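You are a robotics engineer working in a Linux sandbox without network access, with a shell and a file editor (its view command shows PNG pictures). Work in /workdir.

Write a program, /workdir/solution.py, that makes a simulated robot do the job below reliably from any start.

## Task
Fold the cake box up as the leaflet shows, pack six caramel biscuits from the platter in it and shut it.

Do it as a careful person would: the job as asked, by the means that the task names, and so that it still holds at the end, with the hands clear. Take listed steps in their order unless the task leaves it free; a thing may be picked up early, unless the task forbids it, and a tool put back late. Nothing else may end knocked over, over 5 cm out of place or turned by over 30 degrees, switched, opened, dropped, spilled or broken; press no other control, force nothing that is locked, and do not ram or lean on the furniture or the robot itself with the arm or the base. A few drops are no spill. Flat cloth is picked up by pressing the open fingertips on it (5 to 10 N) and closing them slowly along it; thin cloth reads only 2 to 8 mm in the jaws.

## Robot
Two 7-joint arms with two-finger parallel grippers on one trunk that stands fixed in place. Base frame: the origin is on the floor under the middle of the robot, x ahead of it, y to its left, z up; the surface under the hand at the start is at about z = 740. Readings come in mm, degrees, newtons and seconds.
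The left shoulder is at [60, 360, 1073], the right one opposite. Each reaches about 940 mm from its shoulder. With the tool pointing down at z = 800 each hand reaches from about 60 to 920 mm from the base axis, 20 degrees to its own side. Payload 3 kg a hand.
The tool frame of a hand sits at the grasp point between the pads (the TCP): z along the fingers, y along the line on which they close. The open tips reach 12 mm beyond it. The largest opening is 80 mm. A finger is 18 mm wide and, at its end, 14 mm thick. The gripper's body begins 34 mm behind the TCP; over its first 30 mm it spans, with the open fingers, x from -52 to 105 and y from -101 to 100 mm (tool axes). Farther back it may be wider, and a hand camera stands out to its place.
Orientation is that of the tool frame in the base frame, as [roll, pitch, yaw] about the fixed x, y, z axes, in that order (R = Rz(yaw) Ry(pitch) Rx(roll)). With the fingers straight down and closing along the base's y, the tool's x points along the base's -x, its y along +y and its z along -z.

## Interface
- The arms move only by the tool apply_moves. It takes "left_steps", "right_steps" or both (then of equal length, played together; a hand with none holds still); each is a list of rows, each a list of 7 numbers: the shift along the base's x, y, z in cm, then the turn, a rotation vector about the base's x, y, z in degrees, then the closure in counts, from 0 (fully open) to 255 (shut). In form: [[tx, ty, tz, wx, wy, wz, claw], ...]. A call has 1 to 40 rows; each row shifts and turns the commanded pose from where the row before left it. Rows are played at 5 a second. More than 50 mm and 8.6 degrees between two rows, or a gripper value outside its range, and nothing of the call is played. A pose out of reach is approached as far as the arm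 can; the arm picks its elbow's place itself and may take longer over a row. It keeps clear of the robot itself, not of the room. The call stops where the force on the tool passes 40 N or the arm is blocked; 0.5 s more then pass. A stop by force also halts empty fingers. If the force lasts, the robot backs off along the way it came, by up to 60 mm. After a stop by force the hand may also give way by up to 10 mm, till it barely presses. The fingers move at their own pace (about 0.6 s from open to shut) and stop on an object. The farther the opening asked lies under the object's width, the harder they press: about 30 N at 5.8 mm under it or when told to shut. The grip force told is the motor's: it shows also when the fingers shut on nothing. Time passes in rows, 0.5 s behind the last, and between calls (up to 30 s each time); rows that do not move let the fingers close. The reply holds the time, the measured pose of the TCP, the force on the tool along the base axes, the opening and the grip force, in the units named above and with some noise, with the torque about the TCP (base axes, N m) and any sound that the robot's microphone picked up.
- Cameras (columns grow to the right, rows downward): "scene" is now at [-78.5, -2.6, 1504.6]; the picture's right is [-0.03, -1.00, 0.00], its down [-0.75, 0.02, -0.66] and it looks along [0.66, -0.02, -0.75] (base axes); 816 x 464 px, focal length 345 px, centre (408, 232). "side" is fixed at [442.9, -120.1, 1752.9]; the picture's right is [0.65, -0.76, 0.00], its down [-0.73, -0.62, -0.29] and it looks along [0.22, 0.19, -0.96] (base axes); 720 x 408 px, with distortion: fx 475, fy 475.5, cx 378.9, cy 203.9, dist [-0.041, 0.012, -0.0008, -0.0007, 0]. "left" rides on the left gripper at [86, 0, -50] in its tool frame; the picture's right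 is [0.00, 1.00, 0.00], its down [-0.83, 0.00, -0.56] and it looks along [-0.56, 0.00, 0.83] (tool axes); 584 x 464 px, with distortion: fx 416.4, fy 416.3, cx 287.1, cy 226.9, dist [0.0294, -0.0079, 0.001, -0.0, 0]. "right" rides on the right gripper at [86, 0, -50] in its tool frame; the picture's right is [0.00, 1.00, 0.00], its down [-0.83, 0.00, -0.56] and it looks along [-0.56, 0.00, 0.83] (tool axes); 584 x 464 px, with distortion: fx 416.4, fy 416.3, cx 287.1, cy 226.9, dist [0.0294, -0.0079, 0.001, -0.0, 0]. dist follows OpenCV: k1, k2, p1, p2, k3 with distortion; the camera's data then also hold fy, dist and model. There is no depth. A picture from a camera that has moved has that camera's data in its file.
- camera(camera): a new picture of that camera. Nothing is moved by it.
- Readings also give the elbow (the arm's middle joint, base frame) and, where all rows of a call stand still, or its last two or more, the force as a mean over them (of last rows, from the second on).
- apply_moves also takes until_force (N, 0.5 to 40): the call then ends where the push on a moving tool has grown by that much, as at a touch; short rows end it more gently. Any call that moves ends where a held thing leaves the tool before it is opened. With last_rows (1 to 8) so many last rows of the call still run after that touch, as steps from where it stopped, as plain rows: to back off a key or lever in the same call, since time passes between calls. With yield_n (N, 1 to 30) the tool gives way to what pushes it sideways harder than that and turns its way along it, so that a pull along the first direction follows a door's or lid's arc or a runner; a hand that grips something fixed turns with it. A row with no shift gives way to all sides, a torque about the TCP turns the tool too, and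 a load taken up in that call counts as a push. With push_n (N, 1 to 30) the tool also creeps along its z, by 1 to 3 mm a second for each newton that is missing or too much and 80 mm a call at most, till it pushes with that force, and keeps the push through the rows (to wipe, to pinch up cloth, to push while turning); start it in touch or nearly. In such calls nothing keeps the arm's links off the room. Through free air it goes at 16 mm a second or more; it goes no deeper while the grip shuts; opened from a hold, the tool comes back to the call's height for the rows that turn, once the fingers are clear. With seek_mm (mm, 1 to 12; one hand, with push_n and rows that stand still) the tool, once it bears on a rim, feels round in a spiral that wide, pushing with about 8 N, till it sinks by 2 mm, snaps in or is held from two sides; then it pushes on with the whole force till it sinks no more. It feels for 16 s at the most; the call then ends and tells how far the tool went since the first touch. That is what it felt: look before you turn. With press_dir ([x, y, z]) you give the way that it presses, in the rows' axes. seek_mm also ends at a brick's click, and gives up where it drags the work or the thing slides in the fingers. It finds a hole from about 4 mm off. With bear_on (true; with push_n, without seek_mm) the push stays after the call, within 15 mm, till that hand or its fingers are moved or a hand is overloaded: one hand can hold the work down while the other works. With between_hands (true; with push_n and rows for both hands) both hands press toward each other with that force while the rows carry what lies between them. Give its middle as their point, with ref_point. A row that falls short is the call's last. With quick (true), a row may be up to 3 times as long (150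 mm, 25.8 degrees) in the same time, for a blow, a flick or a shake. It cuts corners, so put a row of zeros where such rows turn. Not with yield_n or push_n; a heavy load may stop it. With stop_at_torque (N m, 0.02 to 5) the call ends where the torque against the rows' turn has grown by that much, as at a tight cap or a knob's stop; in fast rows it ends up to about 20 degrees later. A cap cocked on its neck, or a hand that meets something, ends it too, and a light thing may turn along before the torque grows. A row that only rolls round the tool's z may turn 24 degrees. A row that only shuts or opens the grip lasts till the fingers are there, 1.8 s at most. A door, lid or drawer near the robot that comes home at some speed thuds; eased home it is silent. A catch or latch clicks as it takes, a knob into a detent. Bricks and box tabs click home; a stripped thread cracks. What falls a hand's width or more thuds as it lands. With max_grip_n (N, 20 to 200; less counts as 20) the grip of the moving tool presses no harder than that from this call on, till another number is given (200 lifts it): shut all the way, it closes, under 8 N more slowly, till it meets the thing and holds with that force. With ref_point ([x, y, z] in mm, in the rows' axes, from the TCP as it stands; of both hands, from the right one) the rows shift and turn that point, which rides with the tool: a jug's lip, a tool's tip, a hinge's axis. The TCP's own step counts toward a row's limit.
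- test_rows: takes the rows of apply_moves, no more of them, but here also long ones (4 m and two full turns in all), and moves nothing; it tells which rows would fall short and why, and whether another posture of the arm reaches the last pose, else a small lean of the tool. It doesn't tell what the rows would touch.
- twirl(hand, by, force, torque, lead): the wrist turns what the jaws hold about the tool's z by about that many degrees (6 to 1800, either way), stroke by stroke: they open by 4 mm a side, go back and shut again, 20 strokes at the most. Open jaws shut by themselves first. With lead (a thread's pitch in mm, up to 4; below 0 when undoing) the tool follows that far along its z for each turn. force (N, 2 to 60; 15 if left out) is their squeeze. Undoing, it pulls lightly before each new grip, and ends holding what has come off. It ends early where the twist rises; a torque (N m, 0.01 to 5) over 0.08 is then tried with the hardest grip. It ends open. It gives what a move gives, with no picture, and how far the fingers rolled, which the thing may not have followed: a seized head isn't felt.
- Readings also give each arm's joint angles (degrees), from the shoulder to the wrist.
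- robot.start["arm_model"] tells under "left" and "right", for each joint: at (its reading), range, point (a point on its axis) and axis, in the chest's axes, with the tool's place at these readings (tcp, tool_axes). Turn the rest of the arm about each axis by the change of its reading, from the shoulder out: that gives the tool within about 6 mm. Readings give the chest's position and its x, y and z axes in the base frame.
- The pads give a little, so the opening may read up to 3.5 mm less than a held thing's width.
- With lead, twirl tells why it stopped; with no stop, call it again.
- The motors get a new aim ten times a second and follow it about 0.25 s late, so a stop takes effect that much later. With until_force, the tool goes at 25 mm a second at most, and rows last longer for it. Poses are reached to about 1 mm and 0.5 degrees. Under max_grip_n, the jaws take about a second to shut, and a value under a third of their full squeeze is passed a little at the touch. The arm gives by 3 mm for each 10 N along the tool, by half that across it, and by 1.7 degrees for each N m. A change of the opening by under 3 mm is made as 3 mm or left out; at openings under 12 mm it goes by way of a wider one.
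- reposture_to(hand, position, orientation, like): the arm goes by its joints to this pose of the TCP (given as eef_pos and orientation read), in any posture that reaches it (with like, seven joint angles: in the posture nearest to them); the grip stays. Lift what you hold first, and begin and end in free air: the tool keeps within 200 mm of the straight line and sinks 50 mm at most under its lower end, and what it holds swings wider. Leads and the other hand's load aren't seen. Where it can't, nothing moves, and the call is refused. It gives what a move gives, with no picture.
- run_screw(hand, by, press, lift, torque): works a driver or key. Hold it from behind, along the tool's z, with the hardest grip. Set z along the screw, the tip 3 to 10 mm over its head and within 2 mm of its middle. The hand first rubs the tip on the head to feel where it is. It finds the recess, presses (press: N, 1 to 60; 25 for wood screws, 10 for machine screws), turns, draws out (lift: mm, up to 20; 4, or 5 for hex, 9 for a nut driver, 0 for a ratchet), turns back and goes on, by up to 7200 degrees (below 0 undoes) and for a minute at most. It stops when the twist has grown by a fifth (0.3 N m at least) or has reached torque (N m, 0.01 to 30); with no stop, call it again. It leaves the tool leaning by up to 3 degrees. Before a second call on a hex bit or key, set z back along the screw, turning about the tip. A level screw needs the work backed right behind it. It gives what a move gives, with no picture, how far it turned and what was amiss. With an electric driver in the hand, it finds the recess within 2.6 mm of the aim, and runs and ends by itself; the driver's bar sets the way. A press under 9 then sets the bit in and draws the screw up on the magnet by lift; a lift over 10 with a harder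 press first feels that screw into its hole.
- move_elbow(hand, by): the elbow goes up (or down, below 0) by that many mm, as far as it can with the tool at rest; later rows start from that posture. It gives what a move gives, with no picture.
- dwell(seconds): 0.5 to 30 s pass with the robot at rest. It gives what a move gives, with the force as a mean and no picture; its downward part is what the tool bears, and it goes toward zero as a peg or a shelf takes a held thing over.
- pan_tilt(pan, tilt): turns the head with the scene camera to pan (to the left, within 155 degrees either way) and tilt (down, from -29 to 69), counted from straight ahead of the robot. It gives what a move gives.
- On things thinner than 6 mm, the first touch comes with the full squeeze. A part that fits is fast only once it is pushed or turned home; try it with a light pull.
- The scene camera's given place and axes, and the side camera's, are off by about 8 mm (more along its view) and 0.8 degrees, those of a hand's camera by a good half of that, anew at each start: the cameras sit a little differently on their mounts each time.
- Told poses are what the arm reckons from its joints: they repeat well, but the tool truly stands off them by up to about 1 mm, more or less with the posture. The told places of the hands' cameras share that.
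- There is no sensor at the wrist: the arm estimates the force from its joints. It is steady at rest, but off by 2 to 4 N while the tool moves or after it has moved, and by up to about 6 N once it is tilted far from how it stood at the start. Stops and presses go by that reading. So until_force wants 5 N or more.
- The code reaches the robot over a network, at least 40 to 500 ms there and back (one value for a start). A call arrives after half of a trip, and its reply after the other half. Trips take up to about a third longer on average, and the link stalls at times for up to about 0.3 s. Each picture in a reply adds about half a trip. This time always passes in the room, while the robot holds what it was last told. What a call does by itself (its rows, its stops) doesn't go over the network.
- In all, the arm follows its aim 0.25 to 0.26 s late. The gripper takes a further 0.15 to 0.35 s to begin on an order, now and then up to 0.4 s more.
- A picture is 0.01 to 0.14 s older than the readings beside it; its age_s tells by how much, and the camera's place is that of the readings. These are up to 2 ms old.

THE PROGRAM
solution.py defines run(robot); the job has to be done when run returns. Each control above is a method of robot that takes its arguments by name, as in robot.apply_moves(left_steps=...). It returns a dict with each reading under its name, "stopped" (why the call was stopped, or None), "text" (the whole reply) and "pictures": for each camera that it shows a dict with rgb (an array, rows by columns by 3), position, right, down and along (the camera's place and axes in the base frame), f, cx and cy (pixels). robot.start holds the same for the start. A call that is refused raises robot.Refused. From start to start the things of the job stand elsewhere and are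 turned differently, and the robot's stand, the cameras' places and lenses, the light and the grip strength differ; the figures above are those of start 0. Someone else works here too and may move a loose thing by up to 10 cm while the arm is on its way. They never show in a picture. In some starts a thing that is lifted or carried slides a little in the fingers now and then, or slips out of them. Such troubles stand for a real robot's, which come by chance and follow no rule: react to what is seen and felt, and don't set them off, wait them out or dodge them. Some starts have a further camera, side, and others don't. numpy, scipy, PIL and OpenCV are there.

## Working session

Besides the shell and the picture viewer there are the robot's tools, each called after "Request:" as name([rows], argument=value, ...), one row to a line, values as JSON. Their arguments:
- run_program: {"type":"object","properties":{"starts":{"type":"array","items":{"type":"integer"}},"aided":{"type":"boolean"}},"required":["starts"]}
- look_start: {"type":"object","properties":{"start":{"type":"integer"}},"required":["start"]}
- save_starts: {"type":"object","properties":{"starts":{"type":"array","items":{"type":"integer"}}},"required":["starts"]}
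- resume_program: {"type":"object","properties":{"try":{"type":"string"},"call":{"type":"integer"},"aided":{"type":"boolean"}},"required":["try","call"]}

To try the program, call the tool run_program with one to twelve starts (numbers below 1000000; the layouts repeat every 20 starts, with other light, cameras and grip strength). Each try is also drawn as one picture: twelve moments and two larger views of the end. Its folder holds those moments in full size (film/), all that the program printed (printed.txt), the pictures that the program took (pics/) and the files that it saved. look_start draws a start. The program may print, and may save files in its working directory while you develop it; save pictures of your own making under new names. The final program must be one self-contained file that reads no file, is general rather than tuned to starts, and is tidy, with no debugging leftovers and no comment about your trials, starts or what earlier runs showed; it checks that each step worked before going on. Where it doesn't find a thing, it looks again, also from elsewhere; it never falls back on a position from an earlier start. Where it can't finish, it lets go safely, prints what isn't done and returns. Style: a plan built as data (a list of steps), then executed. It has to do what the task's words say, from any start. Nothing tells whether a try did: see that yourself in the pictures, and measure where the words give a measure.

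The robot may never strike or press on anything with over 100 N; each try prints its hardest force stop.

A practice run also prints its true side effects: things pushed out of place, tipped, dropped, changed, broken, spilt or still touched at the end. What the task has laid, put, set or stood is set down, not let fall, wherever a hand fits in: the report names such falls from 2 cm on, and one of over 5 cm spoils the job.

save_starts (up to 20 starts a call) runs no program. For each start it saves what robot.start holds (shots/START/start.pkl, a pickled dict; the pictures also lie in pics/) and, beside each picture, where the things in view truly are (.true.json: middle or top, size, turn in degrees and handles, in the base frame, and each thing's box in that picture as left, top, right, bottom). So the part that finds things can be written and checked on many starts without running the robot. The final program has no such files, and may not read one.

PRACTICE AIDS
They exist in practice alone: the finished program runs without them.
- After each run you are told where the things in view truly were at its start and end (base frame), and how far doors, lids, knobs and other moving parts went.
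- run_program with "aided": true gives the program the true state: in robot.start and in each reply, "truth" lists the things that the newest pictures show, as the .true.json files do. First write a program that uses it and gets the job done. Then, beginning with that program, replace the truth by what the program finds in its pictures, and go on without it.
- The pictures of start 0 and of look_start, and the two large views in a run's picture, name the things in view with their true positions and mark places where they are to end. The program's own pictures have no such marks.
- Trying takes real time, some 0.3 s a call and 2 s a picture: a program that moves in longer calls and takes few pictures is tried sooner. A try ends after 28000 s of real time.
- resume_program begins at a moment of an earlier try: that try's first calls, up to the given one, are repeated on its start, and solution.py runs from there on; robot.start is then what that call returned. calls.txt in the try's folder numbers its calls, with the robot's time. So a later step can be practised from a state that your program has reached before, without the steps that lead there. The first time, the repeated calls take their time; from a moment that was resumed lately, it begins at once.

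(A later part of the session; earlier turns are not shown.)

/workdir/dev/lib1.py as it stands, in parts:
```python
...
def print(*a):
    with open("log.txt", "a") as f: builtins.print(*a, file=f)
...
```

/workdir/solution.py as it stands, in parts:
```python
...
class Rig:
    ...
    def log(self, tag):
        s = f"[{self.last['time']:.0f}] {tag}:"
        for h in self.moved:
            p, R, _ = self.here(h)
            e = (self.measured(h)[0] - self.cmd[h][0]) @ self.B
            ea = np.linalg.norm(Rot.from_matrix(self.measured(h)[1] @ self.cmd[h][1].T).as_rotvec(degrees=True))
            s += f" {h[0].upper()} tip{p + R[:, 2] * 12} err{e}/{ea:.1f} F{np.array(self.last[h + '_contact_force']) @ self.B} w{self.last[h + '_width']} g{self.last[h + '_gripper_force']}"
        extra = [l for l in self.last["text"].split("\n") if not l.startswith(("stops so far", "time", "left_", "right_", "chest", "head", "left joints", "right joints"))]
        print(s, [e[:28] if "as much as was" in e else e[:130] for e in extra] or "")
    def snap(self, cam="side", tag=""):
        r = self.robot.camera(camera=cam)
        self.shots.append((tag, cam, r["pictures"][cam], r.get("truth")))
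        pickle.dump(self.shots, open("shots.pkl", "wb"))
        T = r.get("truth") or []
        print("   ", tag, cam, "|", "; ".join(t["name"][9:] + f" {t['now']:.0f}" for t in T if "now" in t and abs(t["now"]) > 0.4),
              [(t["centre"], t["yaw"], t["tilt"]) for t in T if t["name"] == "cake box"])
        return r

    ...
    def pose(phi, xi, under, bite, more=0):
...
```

View /workdir/v/leaf.png

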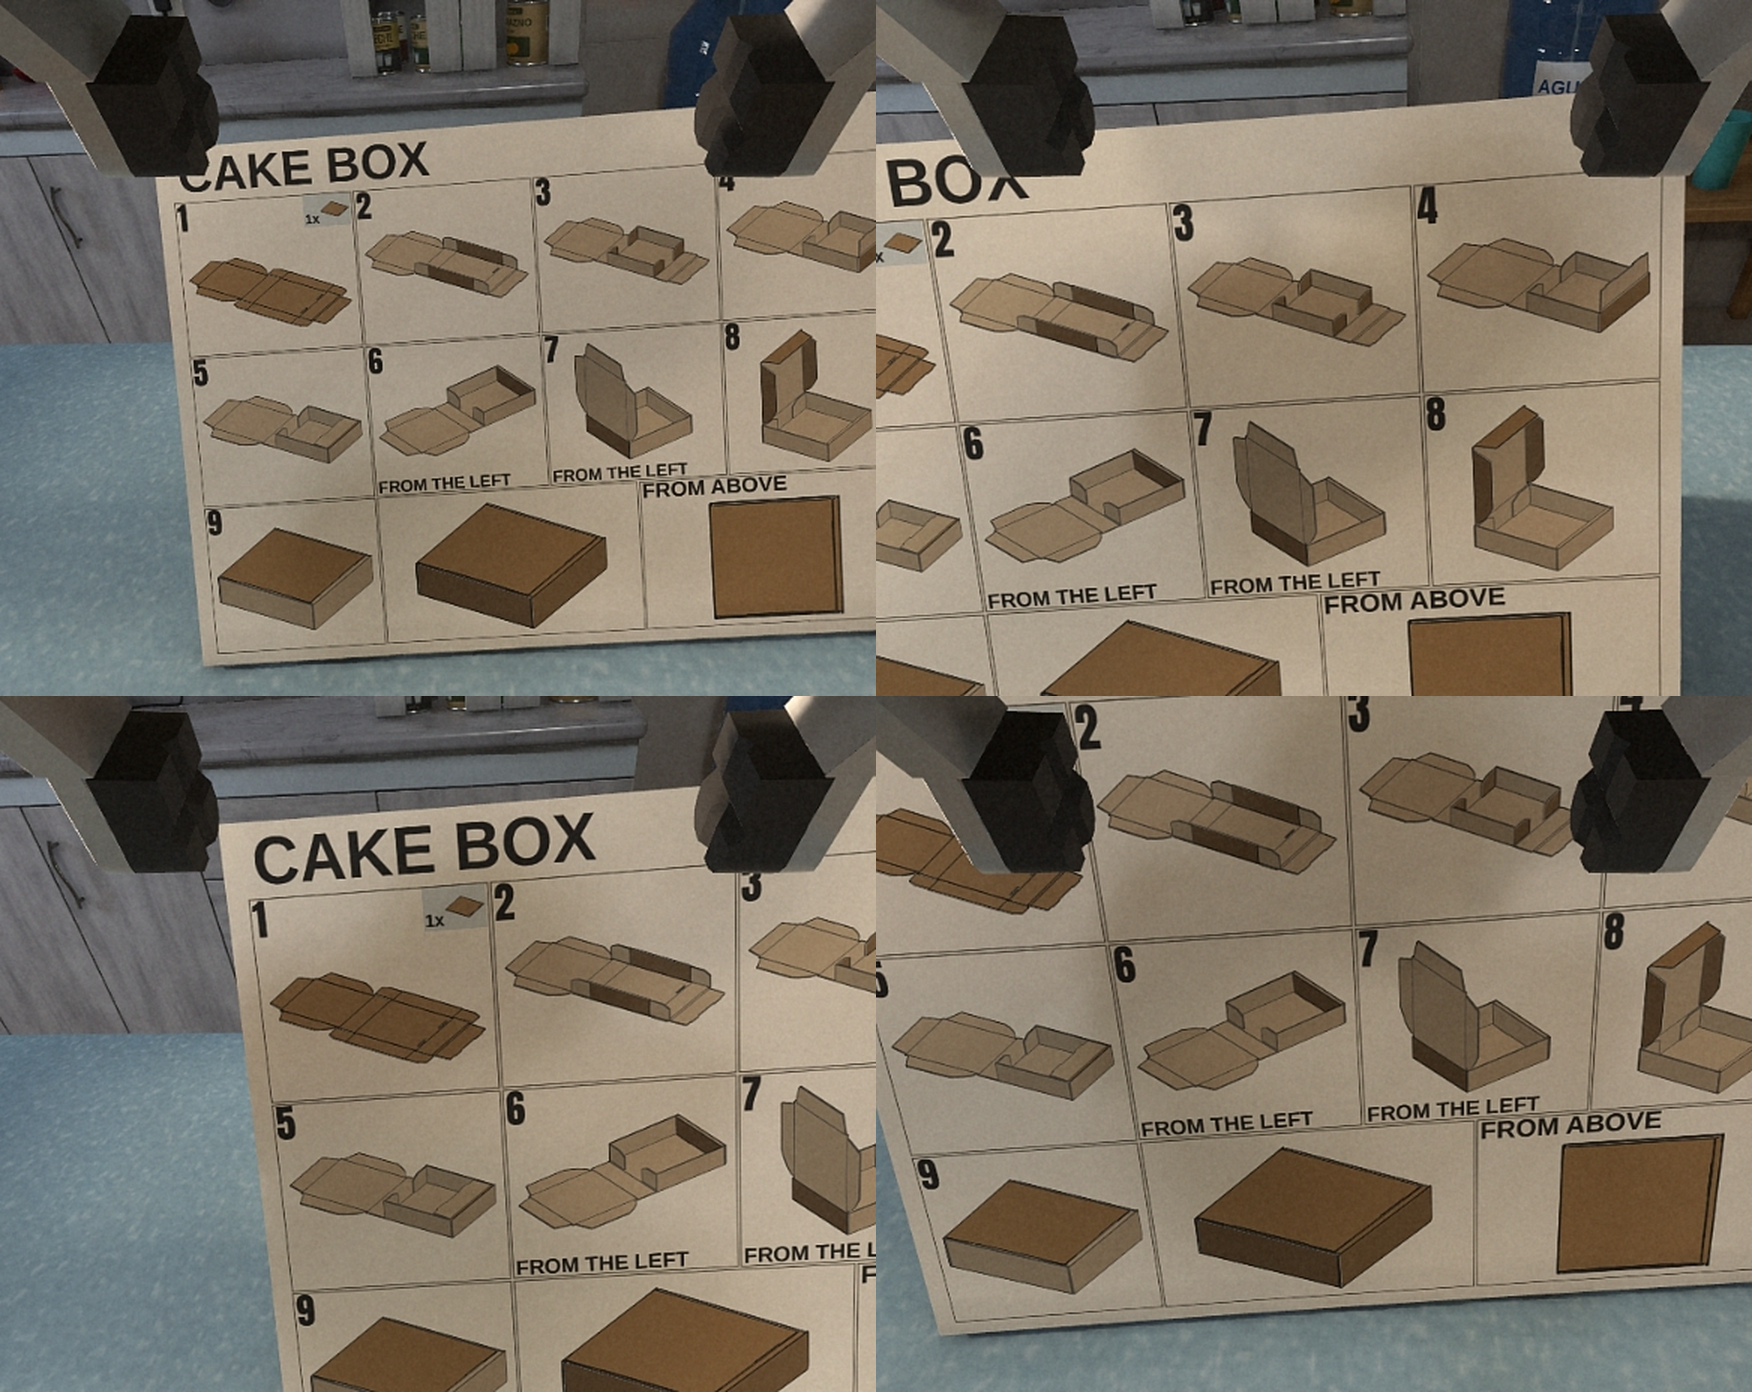

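View /workdir/v/blank.png

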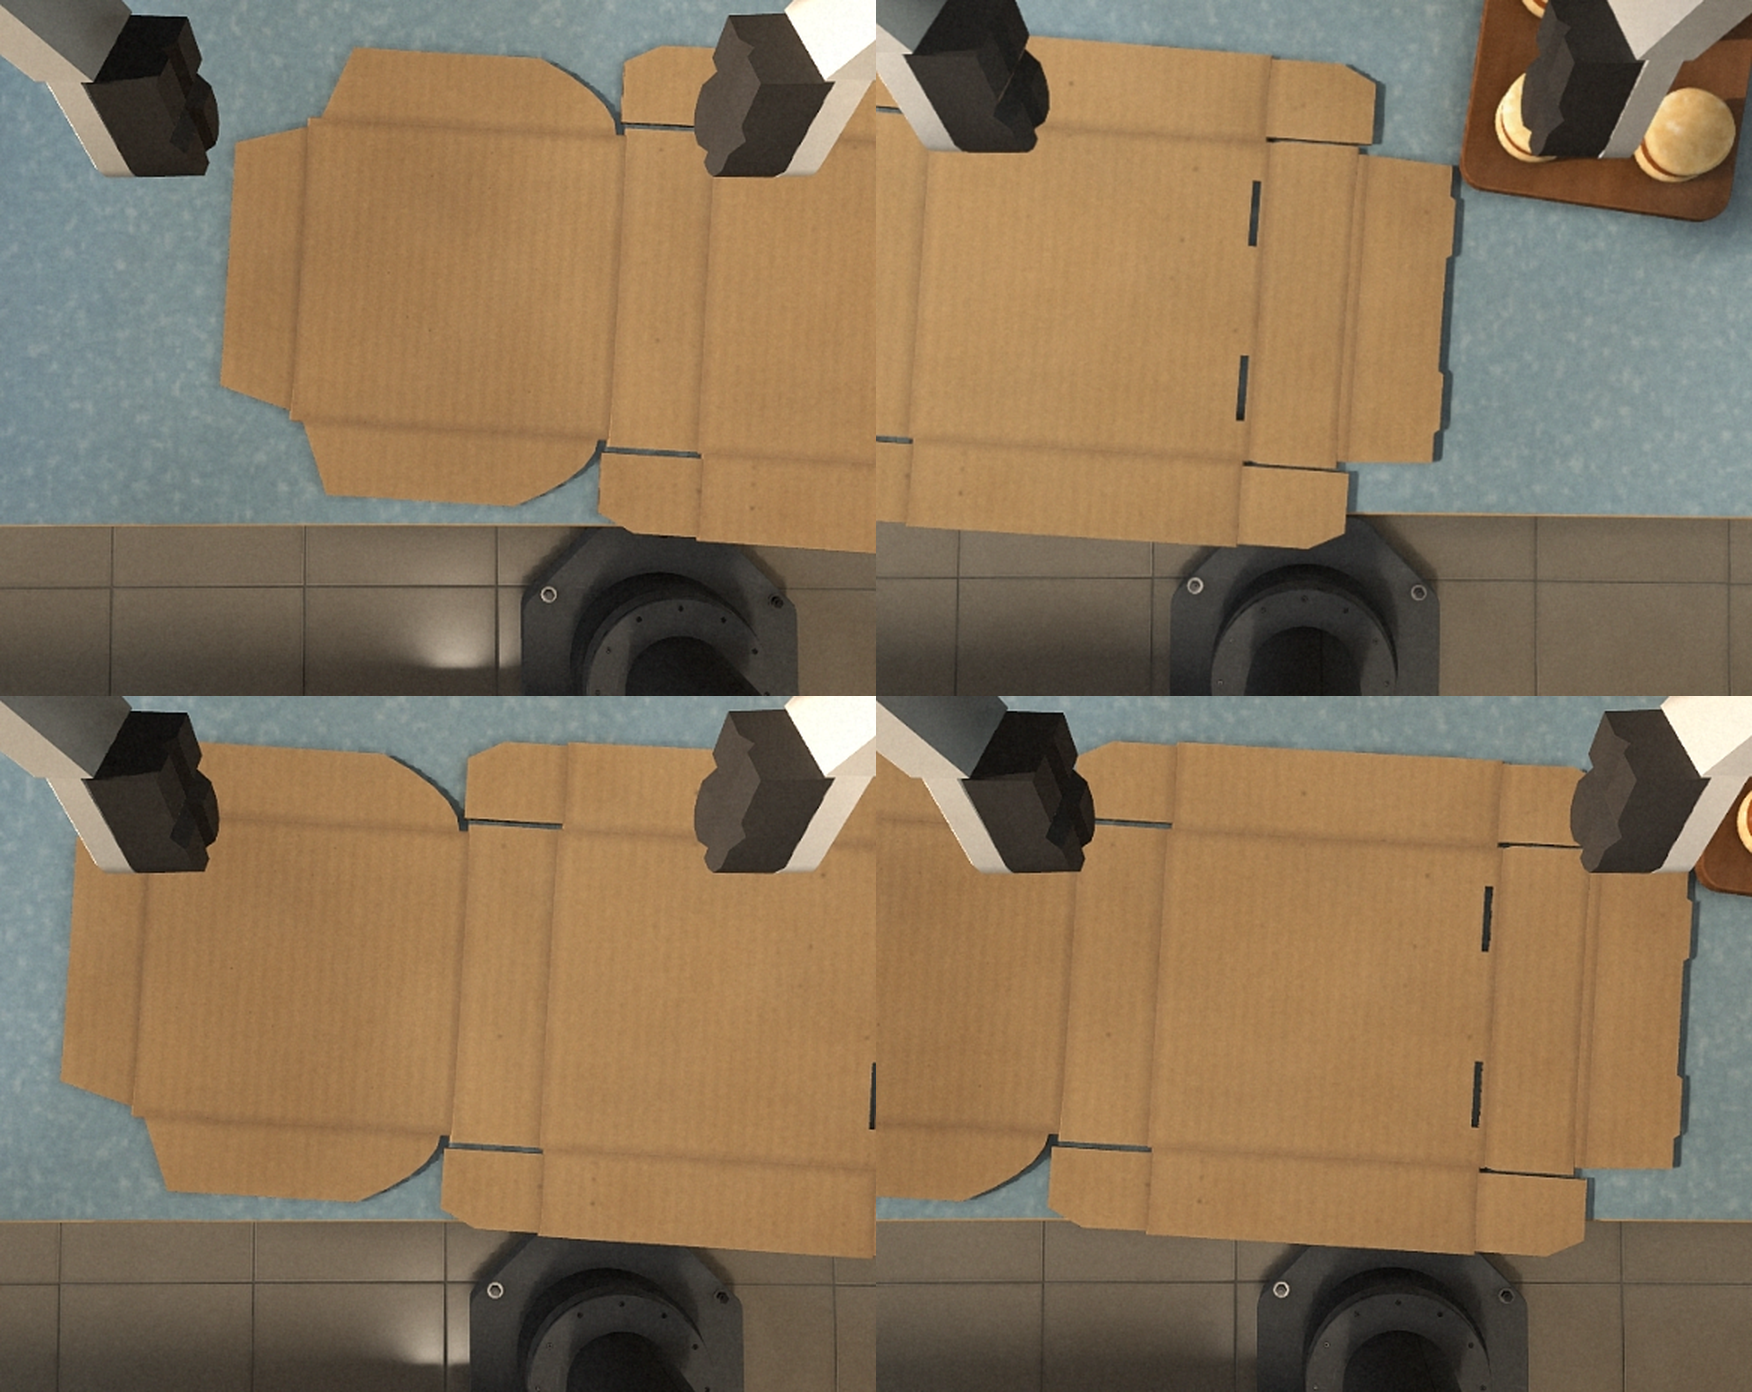

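```bash
cd /workdir; cat > dev/layouts.py <<'E'
import json,glob,pickle,numpy as np
for s in range(20):
    T={}
    for f in glob.glob(f'shots/{s}/pics/*.true.json'):
        for t in json.load(open(f))['things']: T[t['name']]=t
    st=pickle.load(open(f'shots/{s}/start.pkl','rb'))
    def d(n):
        t=T.get(n); return f"({t['centre'][0]:.0f},{t['centre'][1]:.0f}) {t['yaw']:.0f}" if t else '-'
    p=T.get('platter'); ymax=None
    if p:
        a=np.radians(p['yaw']); sx,sy=p['size'][:2]
        ymax=p['centre'][1]+abs(np.sin(a))*sx/2+abs(np.cos(a))*sy/2
        xmin=p['centre'][0]-abs(np.cos(a))*sx/2-abs(np.sin(a))*sy/2
    print(s,'box',d('cake box'),'platter',d('platter'),(round(xmin),round(ymax)) if p else '', 'leaf',d('cake box leaflet'),'side' in st['pictures'], [k for k in T if 'cake' not in k and k not in('platter','caramel biscuit')], np.round(st['left_eef_pos']),np.round(st['right_eef_pos']))
E
python3 dev/layouts.py; python3 -c "
import pickle
st=pickle.load(open('/workdir/shots/0/start.pkl','rb')); print(st.keys()); print(st['arm_model'])"
```

```text
0 box (527,110) -3 platter -  leaf (947,155) -84 True [] [ 664.  214. 1047.] [ 471. -225. 1055.]
1 box (558,197) -5 platter -  leaf - True [] [ 494.  148. 1021.] [ 459. -270. 1034.]
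2 box (645,196) -12 platter (625,-122) 98 (500, -34) leaf - True [] [ 620.  245. 1054.] [ 514. -260. 1041.]
3 box (619,153) 12 platter (541,-261) 20 (433, -127) leaf - True [] [ 576.  134. 1077.] [ 415. -329.  998.]
4 box (548,227) 15 platter (540,-124) -26 (424, 12) leaf - True ['red t-shirt'] [ 478.  225. 1073.] [ 623. -207. 1002.]
5 box (629,163) 26 platter (546,-241) 85 (425, -158) leaf - True [] [ 517.  100. 1053.] [ 448. -332. 1032.]
6 box (574,10) -28 platter -  leaf - True [] [483.  42. 988.] [ 502. -437. 1028.]
7 box (587,53) 21 platter -  leaf - True [] [483.  43. 995.] [ 467. -386. 1065.]
8 box (544,237) -3 platter (547,-113) -150 (426, 24) leaf (898,194) -93 True ['red t-shirt'] [ 644.  220. 1045.] [ 617. -281. 1006.]
9 box (569,201) 7 platter (592,-81) -92 (474, -4) leaf - True [] [ 606.  206. 1043.] [ 479. -210. 1005.]
10 box (550,149) -21 platter -  leaf - True [] [479.  76. 982.] [ 485. -343. 1057.]
11 box (553,200) 15 platter (556,-151) 152 (437, -15) leaf - True [] [ 592.  224. 1036.] [ 482. -254. 1067.]
12 box (528,134) 6 platter (540,-180) -79 (413, -86) leaf - True [] [ 531.  101. 1050.] [ 531. -250. 1001.]
13 box (567,158) -16 platter (543,-191) 177 (464, -72) leaf - True [] [ 529.  145. 1077.] [ 479. -386.  992.]
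14 box (613,144) -11 platter -  leaf - True ['red t-shirt'] [ 650.  177. 1072.] [ 574. -391. 1074.]
15 box (552,170) 6 platter (581,-211) -110 (447, -103) leaf (938,119) -101 True [] [ 671.  172. 1079.] [ 490. -277. 1074.]
16 box (558,196) 19 platter (631,-96) 87 (512, -17) leaf - True ['red t-shirt'] [ 579.  225. 1062.] [ 554. -299. 1013.]
17 box (650,203) 0 platter (575,-118) -91 (458, -43) leaf - True [] [ 585.  270. 1012.] [ 521. -255.  990.]
18 box (553,56) 8 platter -  leaf (872,38) -90 True [] [655.  18. 995.] [ 412. -388. 1001.]
19 box (625,242) 4 platter -  leaf (929,221) -85 True [] [ 664.  201. 1033.] [ 503. -252. 1029.]
dict_keys(['stopped', 'text', 'time', 'left_eef_pos', 'left_orientation', 'left_contact_force', 'left_ft_torque', 'left_width', 'left_gripper_force', 'left_joint angles', 'left_elbow', 'right_eef_pos', 'right_orientation', 'right_contact_force', 'right_ft_torque', 'right_width', 'right_gripper_force', 'right_joint angles', 'right_elbow', 'chest position', 'chest axes', 'head pan, tilt', 'pictures', 'arm_model'])
{'left': {'at': [9.11, 13.84, 4.87, 104.04, -1.32, 62.18, 14.43], 'range': [[-164.0, 164.0], [-99.0, 99.0], [-164.0, 164.0], [6.0, 174.0], [-164.0, 164.0], [-33.0, 179.0], [-209.0, 119.0]], 'point': [[60.0, 360.0, 0.0], [60.0, 360.0, 0.0], [134.7, 348.0, 306.8], [212.4, 328.5, 287.2], [579.0, 236.0, 180.8], [579.0, 236.0, 180.8], [664.2, 214.0, 73.8]], 'axis': [[0.0, 0.0, -1.0], [0.1582, 0.9874, 0.0], [-0.2363, 0.0379, -0.971], [0.2391, 0.9708, -0.0203], [-0.8564, 0.2207, 0.4668], [0.2496, 0.9684, 0.0], [0.0002, -0.0001, 1.0]], 'slides': [False, False, False, False, False, False, False], 'tcp': [664.1, 214.0, -26.2], 'tool_axes': [[-1.0, 0.0004, 0.0002], [0.0004, 1.0, 0.0001], [-0.0002, 0.0001, -1.0]]}, 'right': {'at': [10.43, -18.98,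 7.42, 141.33, 2.84, 57.5, 15.98], 'range': [[-164.0, 164.0], [-99.0, 99.0], [-164.0, 164.0], [6.0, 174.0], [-164.0, 164.0], [-33.0, 179.0], [-209.0, 119.0]], 'point': [[60.0, -360.0, 0.0], [60.0, -360.0, 0.0], [-41.1, -378.6, 298.8], [33.1, -354.1, 325.4], [386.0, -249.1, 188.8], [386.0, -249.1, 188.8], [470.7, -225.0, 81.9]], 'axis': [[0.0, 0.0, 1.0], [-0.181, 0.9835, 0.0], [-0.3199, -0.0589, 0.9456], [-0.2997, 0.9531, -0.042], [0.8113, 0.2315, -0.5368], [-0.2745, 0.9616, -0.0002], [0.0007, 0.0, -1.0]], 'slides': [False, False, False, False, False, False, False], 'tcp': [470.8, -225.0, -18.1], 'tool_axes': [[-1.0, 0.0009, -0.0007], [0.0009, 1.0, 0.0], [0.0007, 0.0, -1.0]]}}
```

View /workdir/v/scenes_a.png

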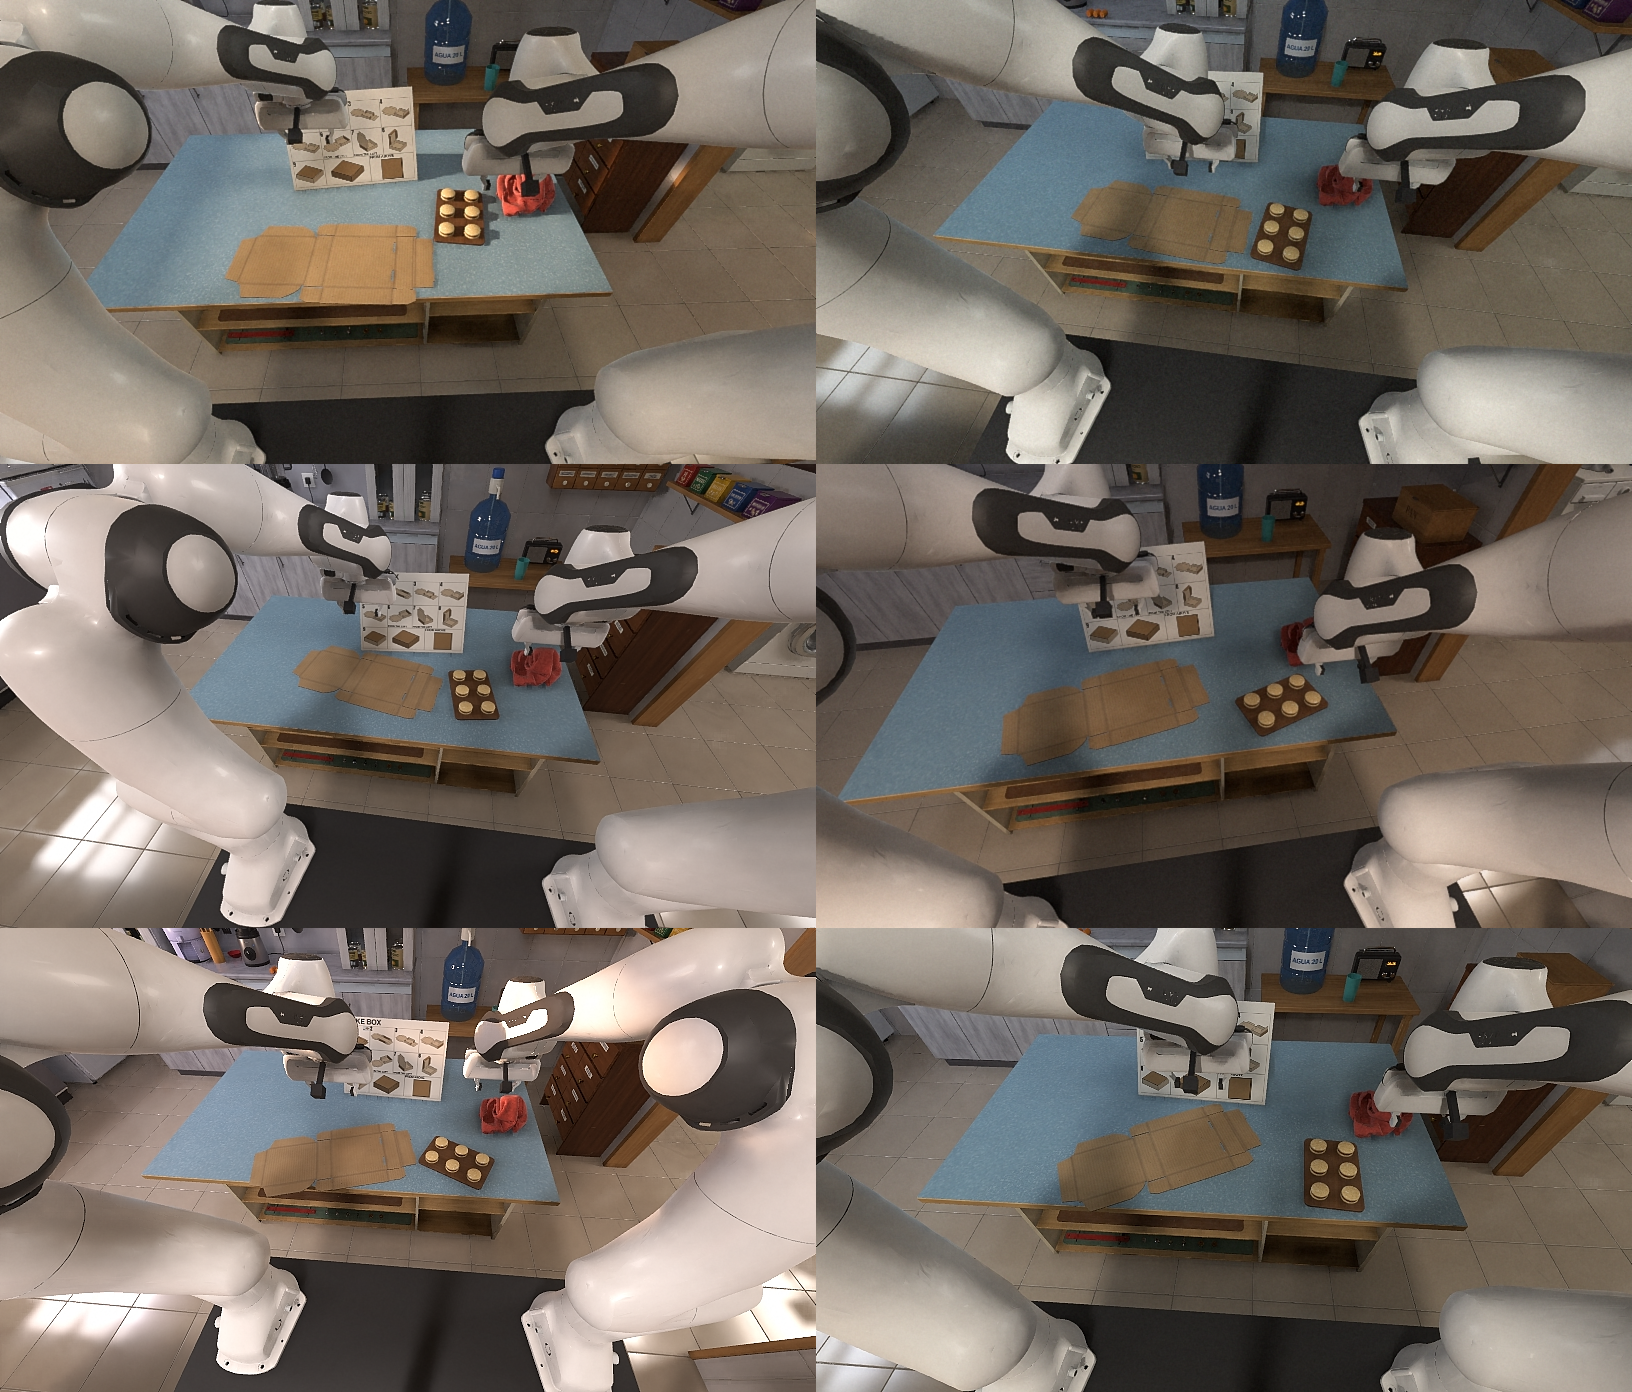

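```bash
cd /workdir; cat > dev/lib2.py <<'E'
import math, pickle, builtins
import numpy as np
from scipy.spatial.transform import Rotation as Rot

HANDS = ("left", "right")
def print(*a):
    with open("log.txt", "a") as f: builtins.print(*a, file=f)
np.set_printoptions(precision=1, suppress=True, linewidth=200)

def unit(v):
    v = np.asarray(v, float)
    return v / np.linalg.norm(v)

def turn(axis, deg):
    return Rot.from_rotvec(unit(axis) * deg, degrees=True).as_matrix()

def sin(a): return math.sin(math.radians(a))
def cos(a): return math.cos(math.radians(a))

EX, EY, EZ = np.eye(3)
DOWN = np.diag([-1.0, 1.0, -1.0])

def aim(spin, lean=0.0, toward=0.0):
    return turn([-sin(toward), cos(toward), 0], lean) @ turn(EZ, spin) @ DOWN

def corners(w):
    return np.array([[x, s * (w / 2 + y), 12.0] for x in (-9, 9) for s in (-1, 1) for y in (0, 14.5)])

def at(point, R, w, on=(0, 0, 12)):
    return (np.asarray(point, float) - R @ np.asarray(on, float), R, w)

def low(point, R, w, on=(0, 0, 12)):
    p = np.asarray(point, float) - R @ np.asarray(on, float)
    p[2] = point[2] - (corners(w) @ R.T)[:, 2].min()
    return (p, R, w)

def shift(pose, d, w=None):
    return (pose[0] + np.asarray(d, float), pose[1], pose[2] if w is None else w)

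# ---- dev only: clearance model
def _boxes(w):
    h = w / 2
    return {"f+": ([-9, h, -6], [9, h + 14.5, 12]), "f-": ([-9, -h - 14.5, -6], [9, -h, 12]),
            "F+": ([-10, h, -34], [10, h + 26, -12]), "F-": ([-10, -h - 26, -34], [10, -h, -12]),
            "body": ([-21, -102, -100], [21, 102, -34]), "mid": ([-32, -45, -110], [32, 45, -60]),
            "block": ([-52, -17, -80], [-30, 17, -45]), "cam": ([70, -22, -85], [112, 22, -36]), "stalk": ([20, -10, -100], [90, 10, -70])}
def _cloud(pose, elbow):
    p, R, w = pose
    pts, rad, name = [], [], []
    for n, (a, b) in _boxes(w).items():
        g = np.stack(np.meshgrid(*[np.linspace(a[i], b[i], max(2, int((b[i] - a[i]) / 12) + 1)) for i in range(3)]), -1).reshape(-1, 3)
        pts.append(p + g @ R.T); rad += [0] * len(g); name += [n] * len(g)
    z = R[:, 2]; F = p - 207 * z
    u = F - elbow; u = unit(u - z * (u @ z)); W = F - 88 * u; a6 = np.cross(z, u)
    S = [(p - 135 * z, 42, "w7"), (p - 170 * z, 46, "w7"), (F, 48, "w6"), (F - 25 * z, 46, "w6"), ((F + W) / 2, 50, "w6"), (W, 52, "w6"), (W + 45 * a6, 48, "w5"), (W - 45 * a6, 48, "w5")]
    S += [(W + (elbow - W) * t, 62, "fore") for t in (.15, .3, .45, .6, .8)]
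    pts.append(np.array([s[0] for s in S])); rad += [s[1] for s in S]; name += [s[2] for s in S]
    return np.vstack(pts), np.array(rad), name
def clearance(A, B):
    from scipy.spatial.distance import cdist
    d = cdist(A[0], B[0]) - A[1][:, None] - B[1][None]
    i, j = np.unravel_index(d.argmin(), d.shape)
    return d[i, j], A[2][i], B[2][j]

class Rig:
    def __init__(self, robot):
        self.robot = robot
        self.last = robot.start
        self.O, self.B = np.zeros(3), np.eye(3)
        self.cmd = {h: self.measured(h) for h in HANDS}
        self.width = {h: min(80.0, self.last[h + "_width"] + 0.1) for h in HANDS}
        self.shots = []
        self.moved = HANDS
        self.T = {}
    def frame(self, x, y, yaw, z=740.0):
        self.O, self.B = np.array([x, y, z], float), turn(EZ, yaw)
    def measured(self, h):
        return (np.array(self.last[h + "_eef_pos"], float),
                Rot.from_euler("xyz", self.last[h + "_orientation"], degrees=True).as_matrix())
    def here(self, h, cmd=True):
        p, R = self.cmd[h] if cmd else self.measured(h)
        return ((p - self.O) @ self.B, self.B.T @ R, self.width[h])
    def sync(self, h):
        self.cmd[h] = self.measured(h)
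    def force(self, h):
        return np.array(self.last[h + "_contact_force"]) @ self.B
    def go(self, step=40.0, ang=8.0, hold=0, tag="", **kw):
        paths = {h: kw.pop(h) for h in HANDS if h in kw}
        paths = {h: [v] if isinstance(v, tuple) else list(v) for h, v in paths.items()}
        m = max(len(v) for v in paths.values())
        rows = {h: [] for h in paths}
        cur = dict(self.cmd); wid = dict(self.width)
        worst = (1e9,)
        for i in range(m):
            d, n = {}, 1
            old = dict(cur)
            for h, v in paths.items():
                p, R, w = v[min(i, len(v) - 1)]
                p, R = self.O + self.B @ p, self.B @ R
                dp, dw = p - cur[h][0], Rot.from_matrix(R @ cur[h][1].T).as_rotvec(degrees=True)
                d[h] = dp, dw, wid[h], w
                cur[h] = p, R; wid[h] = w
                n = max(n, math.ceil(np.linalg.norm(dp) / step - 1e-6), math.ceil(np.linalg.norm(dw) / ang - 1e-6))
            for h, (dp, dw, w0, w1) in d.items():
                for k in range(n):
                    w = w0 + (w1 - w0) * (k + 1) / n
                    rows[h].append([float(x) for x in (*(dp / n / 10), *(dw / n), np.clip(255 * (1 - w / 80), 0, 255))])
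            for t in np.linspace(0, 1, min(n, 4) + 1)[1:]:
                C = [_cloud((old[h][0] + t * d[h][0], Rot.from_rotvec(t * d[h][1], degrees=True).as_matrix() @ old[h][1], wid[h]) if h in d else (*old[h], wid[h]),
                            np.array(self.last[h + "_elbow"])) for h in HANDS]
                c = clearance(*C)
                if c[0] < worst[0]: worst = (*c, i)
        for h in rows:
            rows[h] += [[0.0] * 6 + [rows[h][-1][6]]] * hold
        total = len(next(iter(rows.values())))
        for k in range(0, total, 40):
            self.last = self.robot.apply_moves(**{h + "_steps": r[k:k + 40] for h, r in rows.items()}, **kw)
            if self.last["stopped"]:
                break
        self.moved = list(paths)
        for h in paths:
            self.cmd[h] = cur[h]; self.width[h] = wid[h]
        self.log(tag + (f" CLEAR {worst[0]:.0f} {worst[1]}/{worst[2]}@{worst[3]}" if worst[0] < 20 else ""))
        for h in paths:
            if self.last["stopped"] or "push_n" in kw or (np.linalg.norm(self.measured(h)[0] - cur[h][0]) > 2.5 and np.linalg.norm(self.last[h + "_contact_force"]) < 3.5): self.sync(h)
        return self.last
    def log(self, tag):
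        extra = [l for l in self.last["text"].split("\n") if l.strip() and not l.startswith(("stops so far", "time", "left_", "right_", "chest", "head", "left joints", "right joints")) and "as much as was" not in l]
        if not tag and not extra: return
        s = f"[{self.last['time']:.0f}] {tag}:"
        for h in self.moved:
            p, R, _ = self.here(h, False)
            e = (self.measured(h)[0] - self.cmd[h][0]) @ self.B
            ea = np.linalg.norm(Rot.from_matrix(self.measured(h)[1] @ self.cmd[h][1].T).as_rotvec(degrees=True))
            f = lambda v, k=0: "(" + ",".join(f"{x:.{k}f}" for x in v) + ")"
            s += f" {h[0].upper()}{f(p + R[:, 2] * 12)} e{f(e, 1)}/{ea:.1f} F{f(self.force(h))} w{self.last[h + '_width']:.0f}"
        print(s, [e[:150] for e in extra] or "")
    def snap(self, cam="side", tag="", quiet=False):
        r = self.robot.camera(camera=cam)
        self.shots.append((tag, cam, r["pictures"][cam], r.get("truth")))
        pickle.dump(self.shots, open("shots.pkl", "wb"))
        T = {t["name"].replace("cake box ", ""): t for t in r.get("truth") or []}
        self.T.update(T)
        if not quiet: self.tell(T, tag)
        return T
    def tell(self, T, tag):
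        short = lambda n: n.replace("left ", "n.").replace("right ", "f.")
        b = T.get("cake box")
        print("   ", tag, "|", "; ".join(short(n) + f" {t['now']:.0f}" for n, t in sorted(T.items()) if "now" in t and abs(t["now"]) > 0.9),
              "| box", (b["centre"], b["yaw"], b["tilt"]) if b else None)
    def look(self, tag, want=(), cams=("scene", "side", "left", "right")):
        T = {}
        for cam in cams:
            T.update(self.snap(cam, tag, True))
            if all(w in T for w in want): break
        self.tell(T, tag + "".join(" ?" + w for w in want if w not in T))
        return T
E
cp dev/lib2.py solution.py; cat >> solution.py <<'E'

def pad(point, R, w, toward, up=0.0):
    """the pad that faces `toward` touches point, `up` mm from its tip"""
    s = -1 if R[:, 1] @ np.asarray(toward, float) > 0 else 1
    return at(point, R, w, (0, s * w / 2, 12 - up))

def run(robot):
    a = Rig(robot)
    a.frame(527, 110, -3.4)
    a.go(left=low([0, 40, 60], aim(-90), 60), right=low([-200, -250, 250], aim(90), 80), tag="over")
    a.go(left=low([0, 40, 8], aim(-90), 60))
    a.go(left=low([0, 40, -3], aim(-90), 60), step=4, tag="press")
    a.frame(475, 200, 0)
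    a.go(left=low([0, 40, -3], aim(-90), 60), step=12, hold=2, tag="drag")
    a.go(left=low([0, 40, 40], aim(-90), 60), tag="up")
    T = a.look("dragged", ["cake box"])
    b = T["cake box"]; a.frame(*b["centre"][:2], b["yaw"])
    # far side by tilting the base
    Rh = aim(-180)
    a.go(left=low([60, 60, 80], aim(-135), 40))
    a.go(left=low([120, 50, 20], Rh, 40))
    a.go(left=low([120, 50, -4], Rh, 40), step=5, tag="press far flap")
    R = aim(90, 55, 180)
    Y = -60
    def hook(t, r=215): return pad([89.4 - r * cos(t), Y, r * sin(t)], R, 80, EX)
    a.go(right=[shift(hook(-5), [-50, 0, 60]), shift(hook(-5), [-30, 0, -10]), hook(-5)], tag="under")
    a.look("under", ["cake box"])
    a.go(right=[hook(t) for t in range(-4, 27, 2)], tag="lift 26")
    a.look("26", ["right side"])
    a.go(right=[hook(t) for t in range(28, 51, 2)], tag="lift 50")
    a.look("50", ["right side"])
    a.go(right=[hook(t) for t in range(48, -6, -3)], tag="lower")
    a.look("lowered", ["right side"])
    a.go(left=low([120, 50, 60], Rh, 40), step=5, tag="let up")
    T = a.look("free", ["right side", "cake box"])
    b = T["cake box"]; a.frame(*b["centre"][:2], b["yaw"])
    Rh = aim(-90, 15, 90)
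    a.go(left=[low([60, 60, 90], aim(-135), 40), low([0, 55, 60], Rh, 40), low([0, 55, 10], Rh, 40)])
    a.go(left=low([0, 55, -6], Rh, 40), step=5, tag="hold")
    def arc(f):
        beta = float(np.interp(f, [0, 30, 90], [55, 45, 0]))
        r = 48.1 - 12
        n = np.array([sin(f), 0, cos(f)]); d = np.array([-cos(f), 0, sin(f)])
        h = np.array([-89.4, Y, 1.5]) - 1.5 * n
        R = aim(90, beta, 180)
        if f + beta < 90: return pad(h + 48.1 * d, R, 80, EX, 12)
        return pad(h + r * d, R, 80, EX)
    for top, dwell in ((30, 0), (45, 0), (60, 0), (90, 0), (90, 20), (110, 0), (130, 0), (150, 0)):
        a.go(right=[arc(f) for f in range(int(max(-15, top - 55)), top + 1, 5)], step=10, hold=2, tag=f"to {top}")
        if dwell: robot.dwell(seconds=dwell)
        a.look(f"at {top}", ["left side"])
        a.go(right=[arc(f) for f in range(top, int(max(-15, top - 45)) - 1, -5)], step=10, hold=2)
        a.look(f"rest {top}", ["left side"])
E
```

```text
(no output)
```

Request:
run_program(starts=[0], aided=true)

```text
start 0: the program ran to its end; ended at 113 s after 54 calls; force stops 2, the hardest at 42 N; side effects: cake box is still touched; picture: runs/012_start0/film.png
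truly, at the start (base frame, mm): cake box middle [527.0, 110.0, 741.0], turned -3.0 degrees; caramel biscuit middle [764.0, -233.0, 758.0], turned 82.0 degrees; cake box inside top [527.0, 112.0, 743.0], turned -3.0 degrees; caramel biscuit middle [775.0, -158.0, 758.0], turned 122.0 degrees; caramel biscuit middle [687.0, -223.0, 758.0], turned 162.0 degrees; caramel biscuit middle [698.0, -147.0, 758.0], turned -158.0 degrees; caramel biscuit middle [610.0, -212.0, 758.0], turned -118.0 degrees; caramel biscuit middle [621.0, -136.0, 758.0], turned -78.0 degrees; cake box right back ear middle [648.0, 222.0, 741.0], turned to 0.0 degrees (shut 90.0, open 0.0); cake box right side middle [641.0, 103.0, 741.0], turned to 0.0 degrees (shut 90.0, open 0.0); cake box right lid wing middle [645.0, 340.0, 741.0], turned to 0.0 degrees (shut 90.0, open 0.0); cake box back wall middle [534.0, 229.0, 741.0], turned to -0.0 degrees (shut 90.0, open 0.0); cake box lid middle [541.0, 343.0, 741.0], turned to 0.0 degrees (shut 90.0, open 0.0); cake box inner wall middle [516.0, -64.0, 741.0], turned to 0.0 degrees (shut 90.0, open 0.0); cake box leaflet middle [947.0, 155.0, 873.0], turned -84.0 degrees; cake box wall top middle [518.0, -37.0, 741.0], turned to -0.0 degrees (shut 90.0, open 0.0)
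truly, at the end (base frame, mm): cake box middle [572.0, 133.0, 741.0], turned 12.0 degrees; caramel biscuit middle [764.0, -233.0, 758.0], turned 82.0 degrees; cake box inside top [572.0, 135.0, 743.0], turned 12.0 degrees; caramel biscuit middle [775.0, -158.0, 758.0], turned 122.0 degrees; caramel biscuit middle [687.0, -223.0, 758.0], turned 162.0 degrees; caramel biscuit middle [698.0, -147.0, 758.0], turned -158.0 degrees; caramel biscuit middle [610.0, -212.0, 758.0], turned -118.0 degrees; caramel biscuit middle [621.0, -136.0, 758.0], turned -78.0 degrees; cake box left side middle [468.0, 112.0, 760.0], turned to 48.2 degrees (shut 90.0, open 0.0); cake box left front ear middle [493.0, -6.0, 760.0], turned to -0.0 degrees (shut 90.0, open 0.0); cake box back wall middle [548.0, 250.0, 741.0], turned to 0.0 degrees (shut 90.0, open 0.0); cake box left back ear middle [445.0, 228.0, 760.0], turned to 0.1 degrees (shut 90.0, open 0.0); cake box front wall middle [596.0, 16.0, 742.0], turned to 0.0 degrees (shut 90.0, open 0.0); cake box wall top middle [602.0, -11.0, 742.0], turned to -0.0 degrees (shut 90.0, open 0.0); cake box right side middle [683.0, 156.0, 747.0], turned to 13.0 degrees (shut 90.0, open 0.0); cake box right back ear middle [659.0, 272.0, 747.0], turned to 0.7 degrees (shut 90.0, open 0.0)
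truly, parts that move: cake box right back ear turns from 90 (shut) to 0 (open) degrees: 0 at the start, 0 to 0.8 on the way, 0.7 at the end; cake box right side turns from 90 (shut) to 0 (open) degrees: 0 at the start, -0.1 to 39.1 on the way, 13 at the end; cake box right lid wing turns from 90 (shut) to 0 (open) degrees: 0 at the start, 0 to 0 on the way, 0 at the end; cake box back wall turns from 90 (shut) to 0 (open) degrees: -0 at the start, -0 to 12.3 on the way, 0 at the end; cake box lid turns from 90 (shut) to 0 (open) degrees: 0 at the start, 0 to 0 on the way, -0 at the end; cake box inner wall turns from 90 (shut) to 0 (open) degrees: 0 at the start, 0 to 0 on the way, -0 at the end; cake box wall top turns from 90 (shut) to 0 (open) degrees: -0 at the start, -0 to -0 on the way, -0 at the end; cake box left side turns from 90 (shut) to 0 (open) degrees: -0 at the start, -0 to 84.8 on the way, 48.2 at the end
```

```bash
cd /workdir; dev/L 230
```

```text
[4] over: L(0,40,60) e(0.3,0.2,-0.2)/0.2 F(-0,-1,2) w59 R(-201,-250,250) e(-0.6,-0.1,-0.5)/0.4 F(1,-0,1) w80 
[6] press: L(1,41,3) e(0.6,0.6,6.2)/0.1 F(-4,3,19) w59 
[7] drag: L(50,-42,3) e(50.5,-81.5,6.4)/2.9 F(1,1,1) w59 ['stopped in row 3 (left hand): the force on the tool passed its limit at 40 N (the readings are from after the stop); the commanded pose is now the mea']
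[8] up: L(-0,40,40) e(-0.6,0.1,0.3)/0.6 F(2,1,0) w59 
    dragged |  | box ([524.0, 117.0, 741.0], -4.0, 0)
[14] press far flap: L(121,50,3) e(0.8,-0.1,7.2)/0.3 F(-3,3,17) w40 
[17] under: R(-102,-60,15) e(0.3,0.3,0.5)/0.6 F(1,0,0) w80 
    under |  | box ([524.0, 116.0, 741.0], -4.0, 0)
[21] lift 26: R(-81,-61,127) e(-0.5,-0.7,0.0)/0.4 F(-3,-0,-2) w80 
    26 | back wall 7; n.side 4; f.side 25 | box ([533.0, 115.0, 780.0], -3.0, 25)
[24] lift 50: R(-27,-60,198) e(-1.4,-0.2,0.8)/0.4 F(-4,0,-1) w80 
    50 | back wall 12; n.side 4; f.side 39 | box ([555.0, 114.0, 815.0], -3.0, 48)
[29] lower: R(-102,-60,21) e(0.0,-0.2,-0.4)/0.5 F(0,-1,0) w80 
    lowered | back wall 2; n.side 1; f.side 9 | box ([526.0, 116.0, 755.0], -3.0, 9)
[32] let up: L(120,50,59) e(-0.4,-0.3,-0.6)/0.1 F(1,-0,1) w40 
    free | n.side 1; f.side 13 | box ([524.0, 116.0, 741.0], -3.0, 0)
[38] hold: L(1,55,5) e(0.5,0.2,8.9)/0.3 F(-8,1,27) w40 
[41] to 30: R(-96,-61,43) e(-0.9,-0.8,-1.4)/0.5 F(-3,-4,-6) w80 
    at 30 | n.side 27; f.side 13 | box ([525.0, 116.0, 741.0], -3.0, 0)
    rest 30 | n.side 11; f.side 13 | box ([526.0, 116.0, 741.0], -3.0, 0)
[48] to 45: R(-87,-61,46) e(-2.0,-0.9,-0.7)/0.3 F(-4,-2,-3) w80 
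    at 45 | n.side 40; f.side 13 | box ([527.0, 116.0, 741.0], -3.0, 0)
    rest 45 | n.side 18; f.side 13 | box ([527.0, 116.0, 741.0], -3.0, 0)
[54] to 60: R(-76,-61,46) e(-2.3,-0.7,-0.2)/0.2 F(-4,-2,0) w80 
    at 60 | n.side 54; f.side 13 | box ([527.0, 116.0, 741.0], -3.0, 0)
    rest 60 | n.side 26; f.side 13 | box ([527.0, 116.0, 741.0], -3.0, 0)
[61] to 90: R(-54,-60,38) e(-2.6,0.2,0.8)/0.1 F(-9,-4,4) w80 
    at 90 | n.side 82; f.side 13 | box ([528.0, 116.0, 741.0], -3.0, 0)
    rest 90 | n.side 42; f.side 13 | box ([528.0, 116.0, 741.0], -3.0, 0)
[68] to 90: R(-53,-60,38) e(-2.5,0.3,0.4)/0.2 F(-8,-2,3) w80 
    at 90 | n.side 81; f.side 13 | box ([529.0, 116.0, 741.0], -3.0, 0)
    rest 90 | n.side 47; f.side 13 | box ([529.0, 116.0, 741.0], -3.0, 0)
[96] to 110: R(-44,-60,38) e(-5.7,-0.1,1.8)/0.6 F(-15,-5,7) w80 
    at 110 | n.side 83; f.side 13 | box ([533.0, 118.0, 741.0], 0.0, 0)
    rest 110 | n.side 52; f.side 13 | box ([533.0, 118.0, 741.0], 0.0, 0)
[103] to 130: R(-36,-59,37) e(-8.0,0.9,6.6)/1.8 F(-20,-9,21) w80 
    at 130 | n.side 85; f.side 13 | box ([538.0, 122.0, 741.0], 2.0, 0)
    rest 130 | n.side 61; f.side 13 | box ([538.0, 122.0, 741.0], 3.0, 0)
[109] to 150: R(-32,-58,35) e(-12.3,1.5,13.9)/2.2 F(-0,-2,0) w80 ['stopped in row 12 (right hand): the force on the tool passed its limit at 42 N (the readings are from after the stop); the commanded pose is now the m']
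    at 150 | n.side 55; f.side 13 | box ([561.0, 129.0, 741.0], 9.0, 0)
    rest 150 | n.side 48; f.side 13 | box ([572.0, 133.0, 741.0], 12.0, 0)
```

```bash
cd /workdir; cat >> dev/lib2.py <<'E'

def pad(point, R, w, toward, up=0.0):
    """the pad that faces `toward` touches point, `up` mm from its tip"""
    s = -1 if R[:, 1] @ np.asarray(toward, float) > 0 else 1
    return at(point, R, w, (0, s * w / 2, 12 - up))
E
cp dev/lib2.py solution.py; cat >> solution.py <<'E'

def run(robot):
    a = Rig(robot)
    a.frame(527, 110, -3.4)
    def reframe(tag, want=()):
        T = a.look(tag, ["cake box", *want]); b = T["cake box"]; a.frame(*b["centre"][:2], b["yaw"])
    a.go(left=low([0, 60, 60], aim(-90), 60), right=low([-200, -250, 250], aim(90), 80), tag="over")
    a.go(left=low([0, 60, 8], aim(-90), 60))
    a.go(left=low([0, 60, 0.5], aim(-90), 60), step=4, hold=1, tag="press")
    for d, st in (([0, 10], 3), ([0, 20], 3), ([0, 50], 10), ([-10, 50], 3), ([-20, 50], 3), ([-50, 50], 10), ([-30, 50], 3), ([-30, 30], 3), ([-50, 80], 20)):
        a.go(left=low([d[0], 60 + d[1], 0.5], aim(-90), 60), step=st, tag=f"drag {d} {st}")
    a.go(left=shift(a.here("left"), [0, 0, 40]), tag="up")
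    reframe("dragged")
    Y = -60
    Rh = aim(-90, 0, 90)
    a.go(left=[low([90, 65, 60], Rh, 20), low([90, 65, 10], Rh, 20)])
    a.go(left=low([90, 65, -5], Rh, 20), step=5, tag="hold")
    def arc(f):
        beta = float(np.interp(f, [0, 30, 90], [55, 45, 0]))
        r = 48.1 - 12
        n = np.array([sin(f), 0, cos(f)]); d = np.array([-cos(f), 0, sin(f)])
        h = np.array([-89.4, Y, 1.5]) - 1.5 * n
        R = aim(90, beta, 180)
        if f + beta < 90: return pad(h + 48.1 * d, R, 80, EX, 12)
        return pad(h + r * d, R, 80, EX)
    a.go(left=[low([90, 65, 10], Rh, 20), low([15, 75, 10], Rh, 20)])
    a.go(left=low([15, 75, -5], Rh, 20), step=5, tag="hold")
    a.go(right=[shift(arc(-15), [-50, 0, 60]), shift(arc(-15), [-30, 0, -10]), arc(-15)], tag="under")
    a.go(right=[arc(f) for f in range(-15, 61, 5)], step=10, hold=2, tag="to 60")
    a.look("at 60", ["left side"])
    a.go(right=[arc(f) for f in range(60, 9, -5)], step=10, hold=2)
    a.go(left=[low([15, 75, 10], Rh, 20), low([70, 75, 10], Rh, 20)])
    a.go(left=low([70, 75, -5], Rh, 20), step=5, tag="hold")
    a.look("rest 60", ["left side"])
    f0 = 10
    for top, dwell in ((90, 0), (105, 0), (120, 0), (135, 0), (150, 0), (170, 0), (170, 20)):
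        a.go(right=[arc(f) for f in range(f0, top + 1, 5)], step=10, hold=2, tag=f"to {top}")
        if dwell: robot.dwell(seconds=dwell)
        a.look(f"at {top}", ["left side"])
        f0 = 5 * int(top * 0.4 / 5)
        a.go(right=[arc(f) for f in range(top, f0 - 1, -5)], step=10, hold=2)
        a.look(f"rest {top}", ["left side"])
    robot.dwell(seconds=30)
    a.look(f"later", ["left side"])
E
```

```text
(no output)
```

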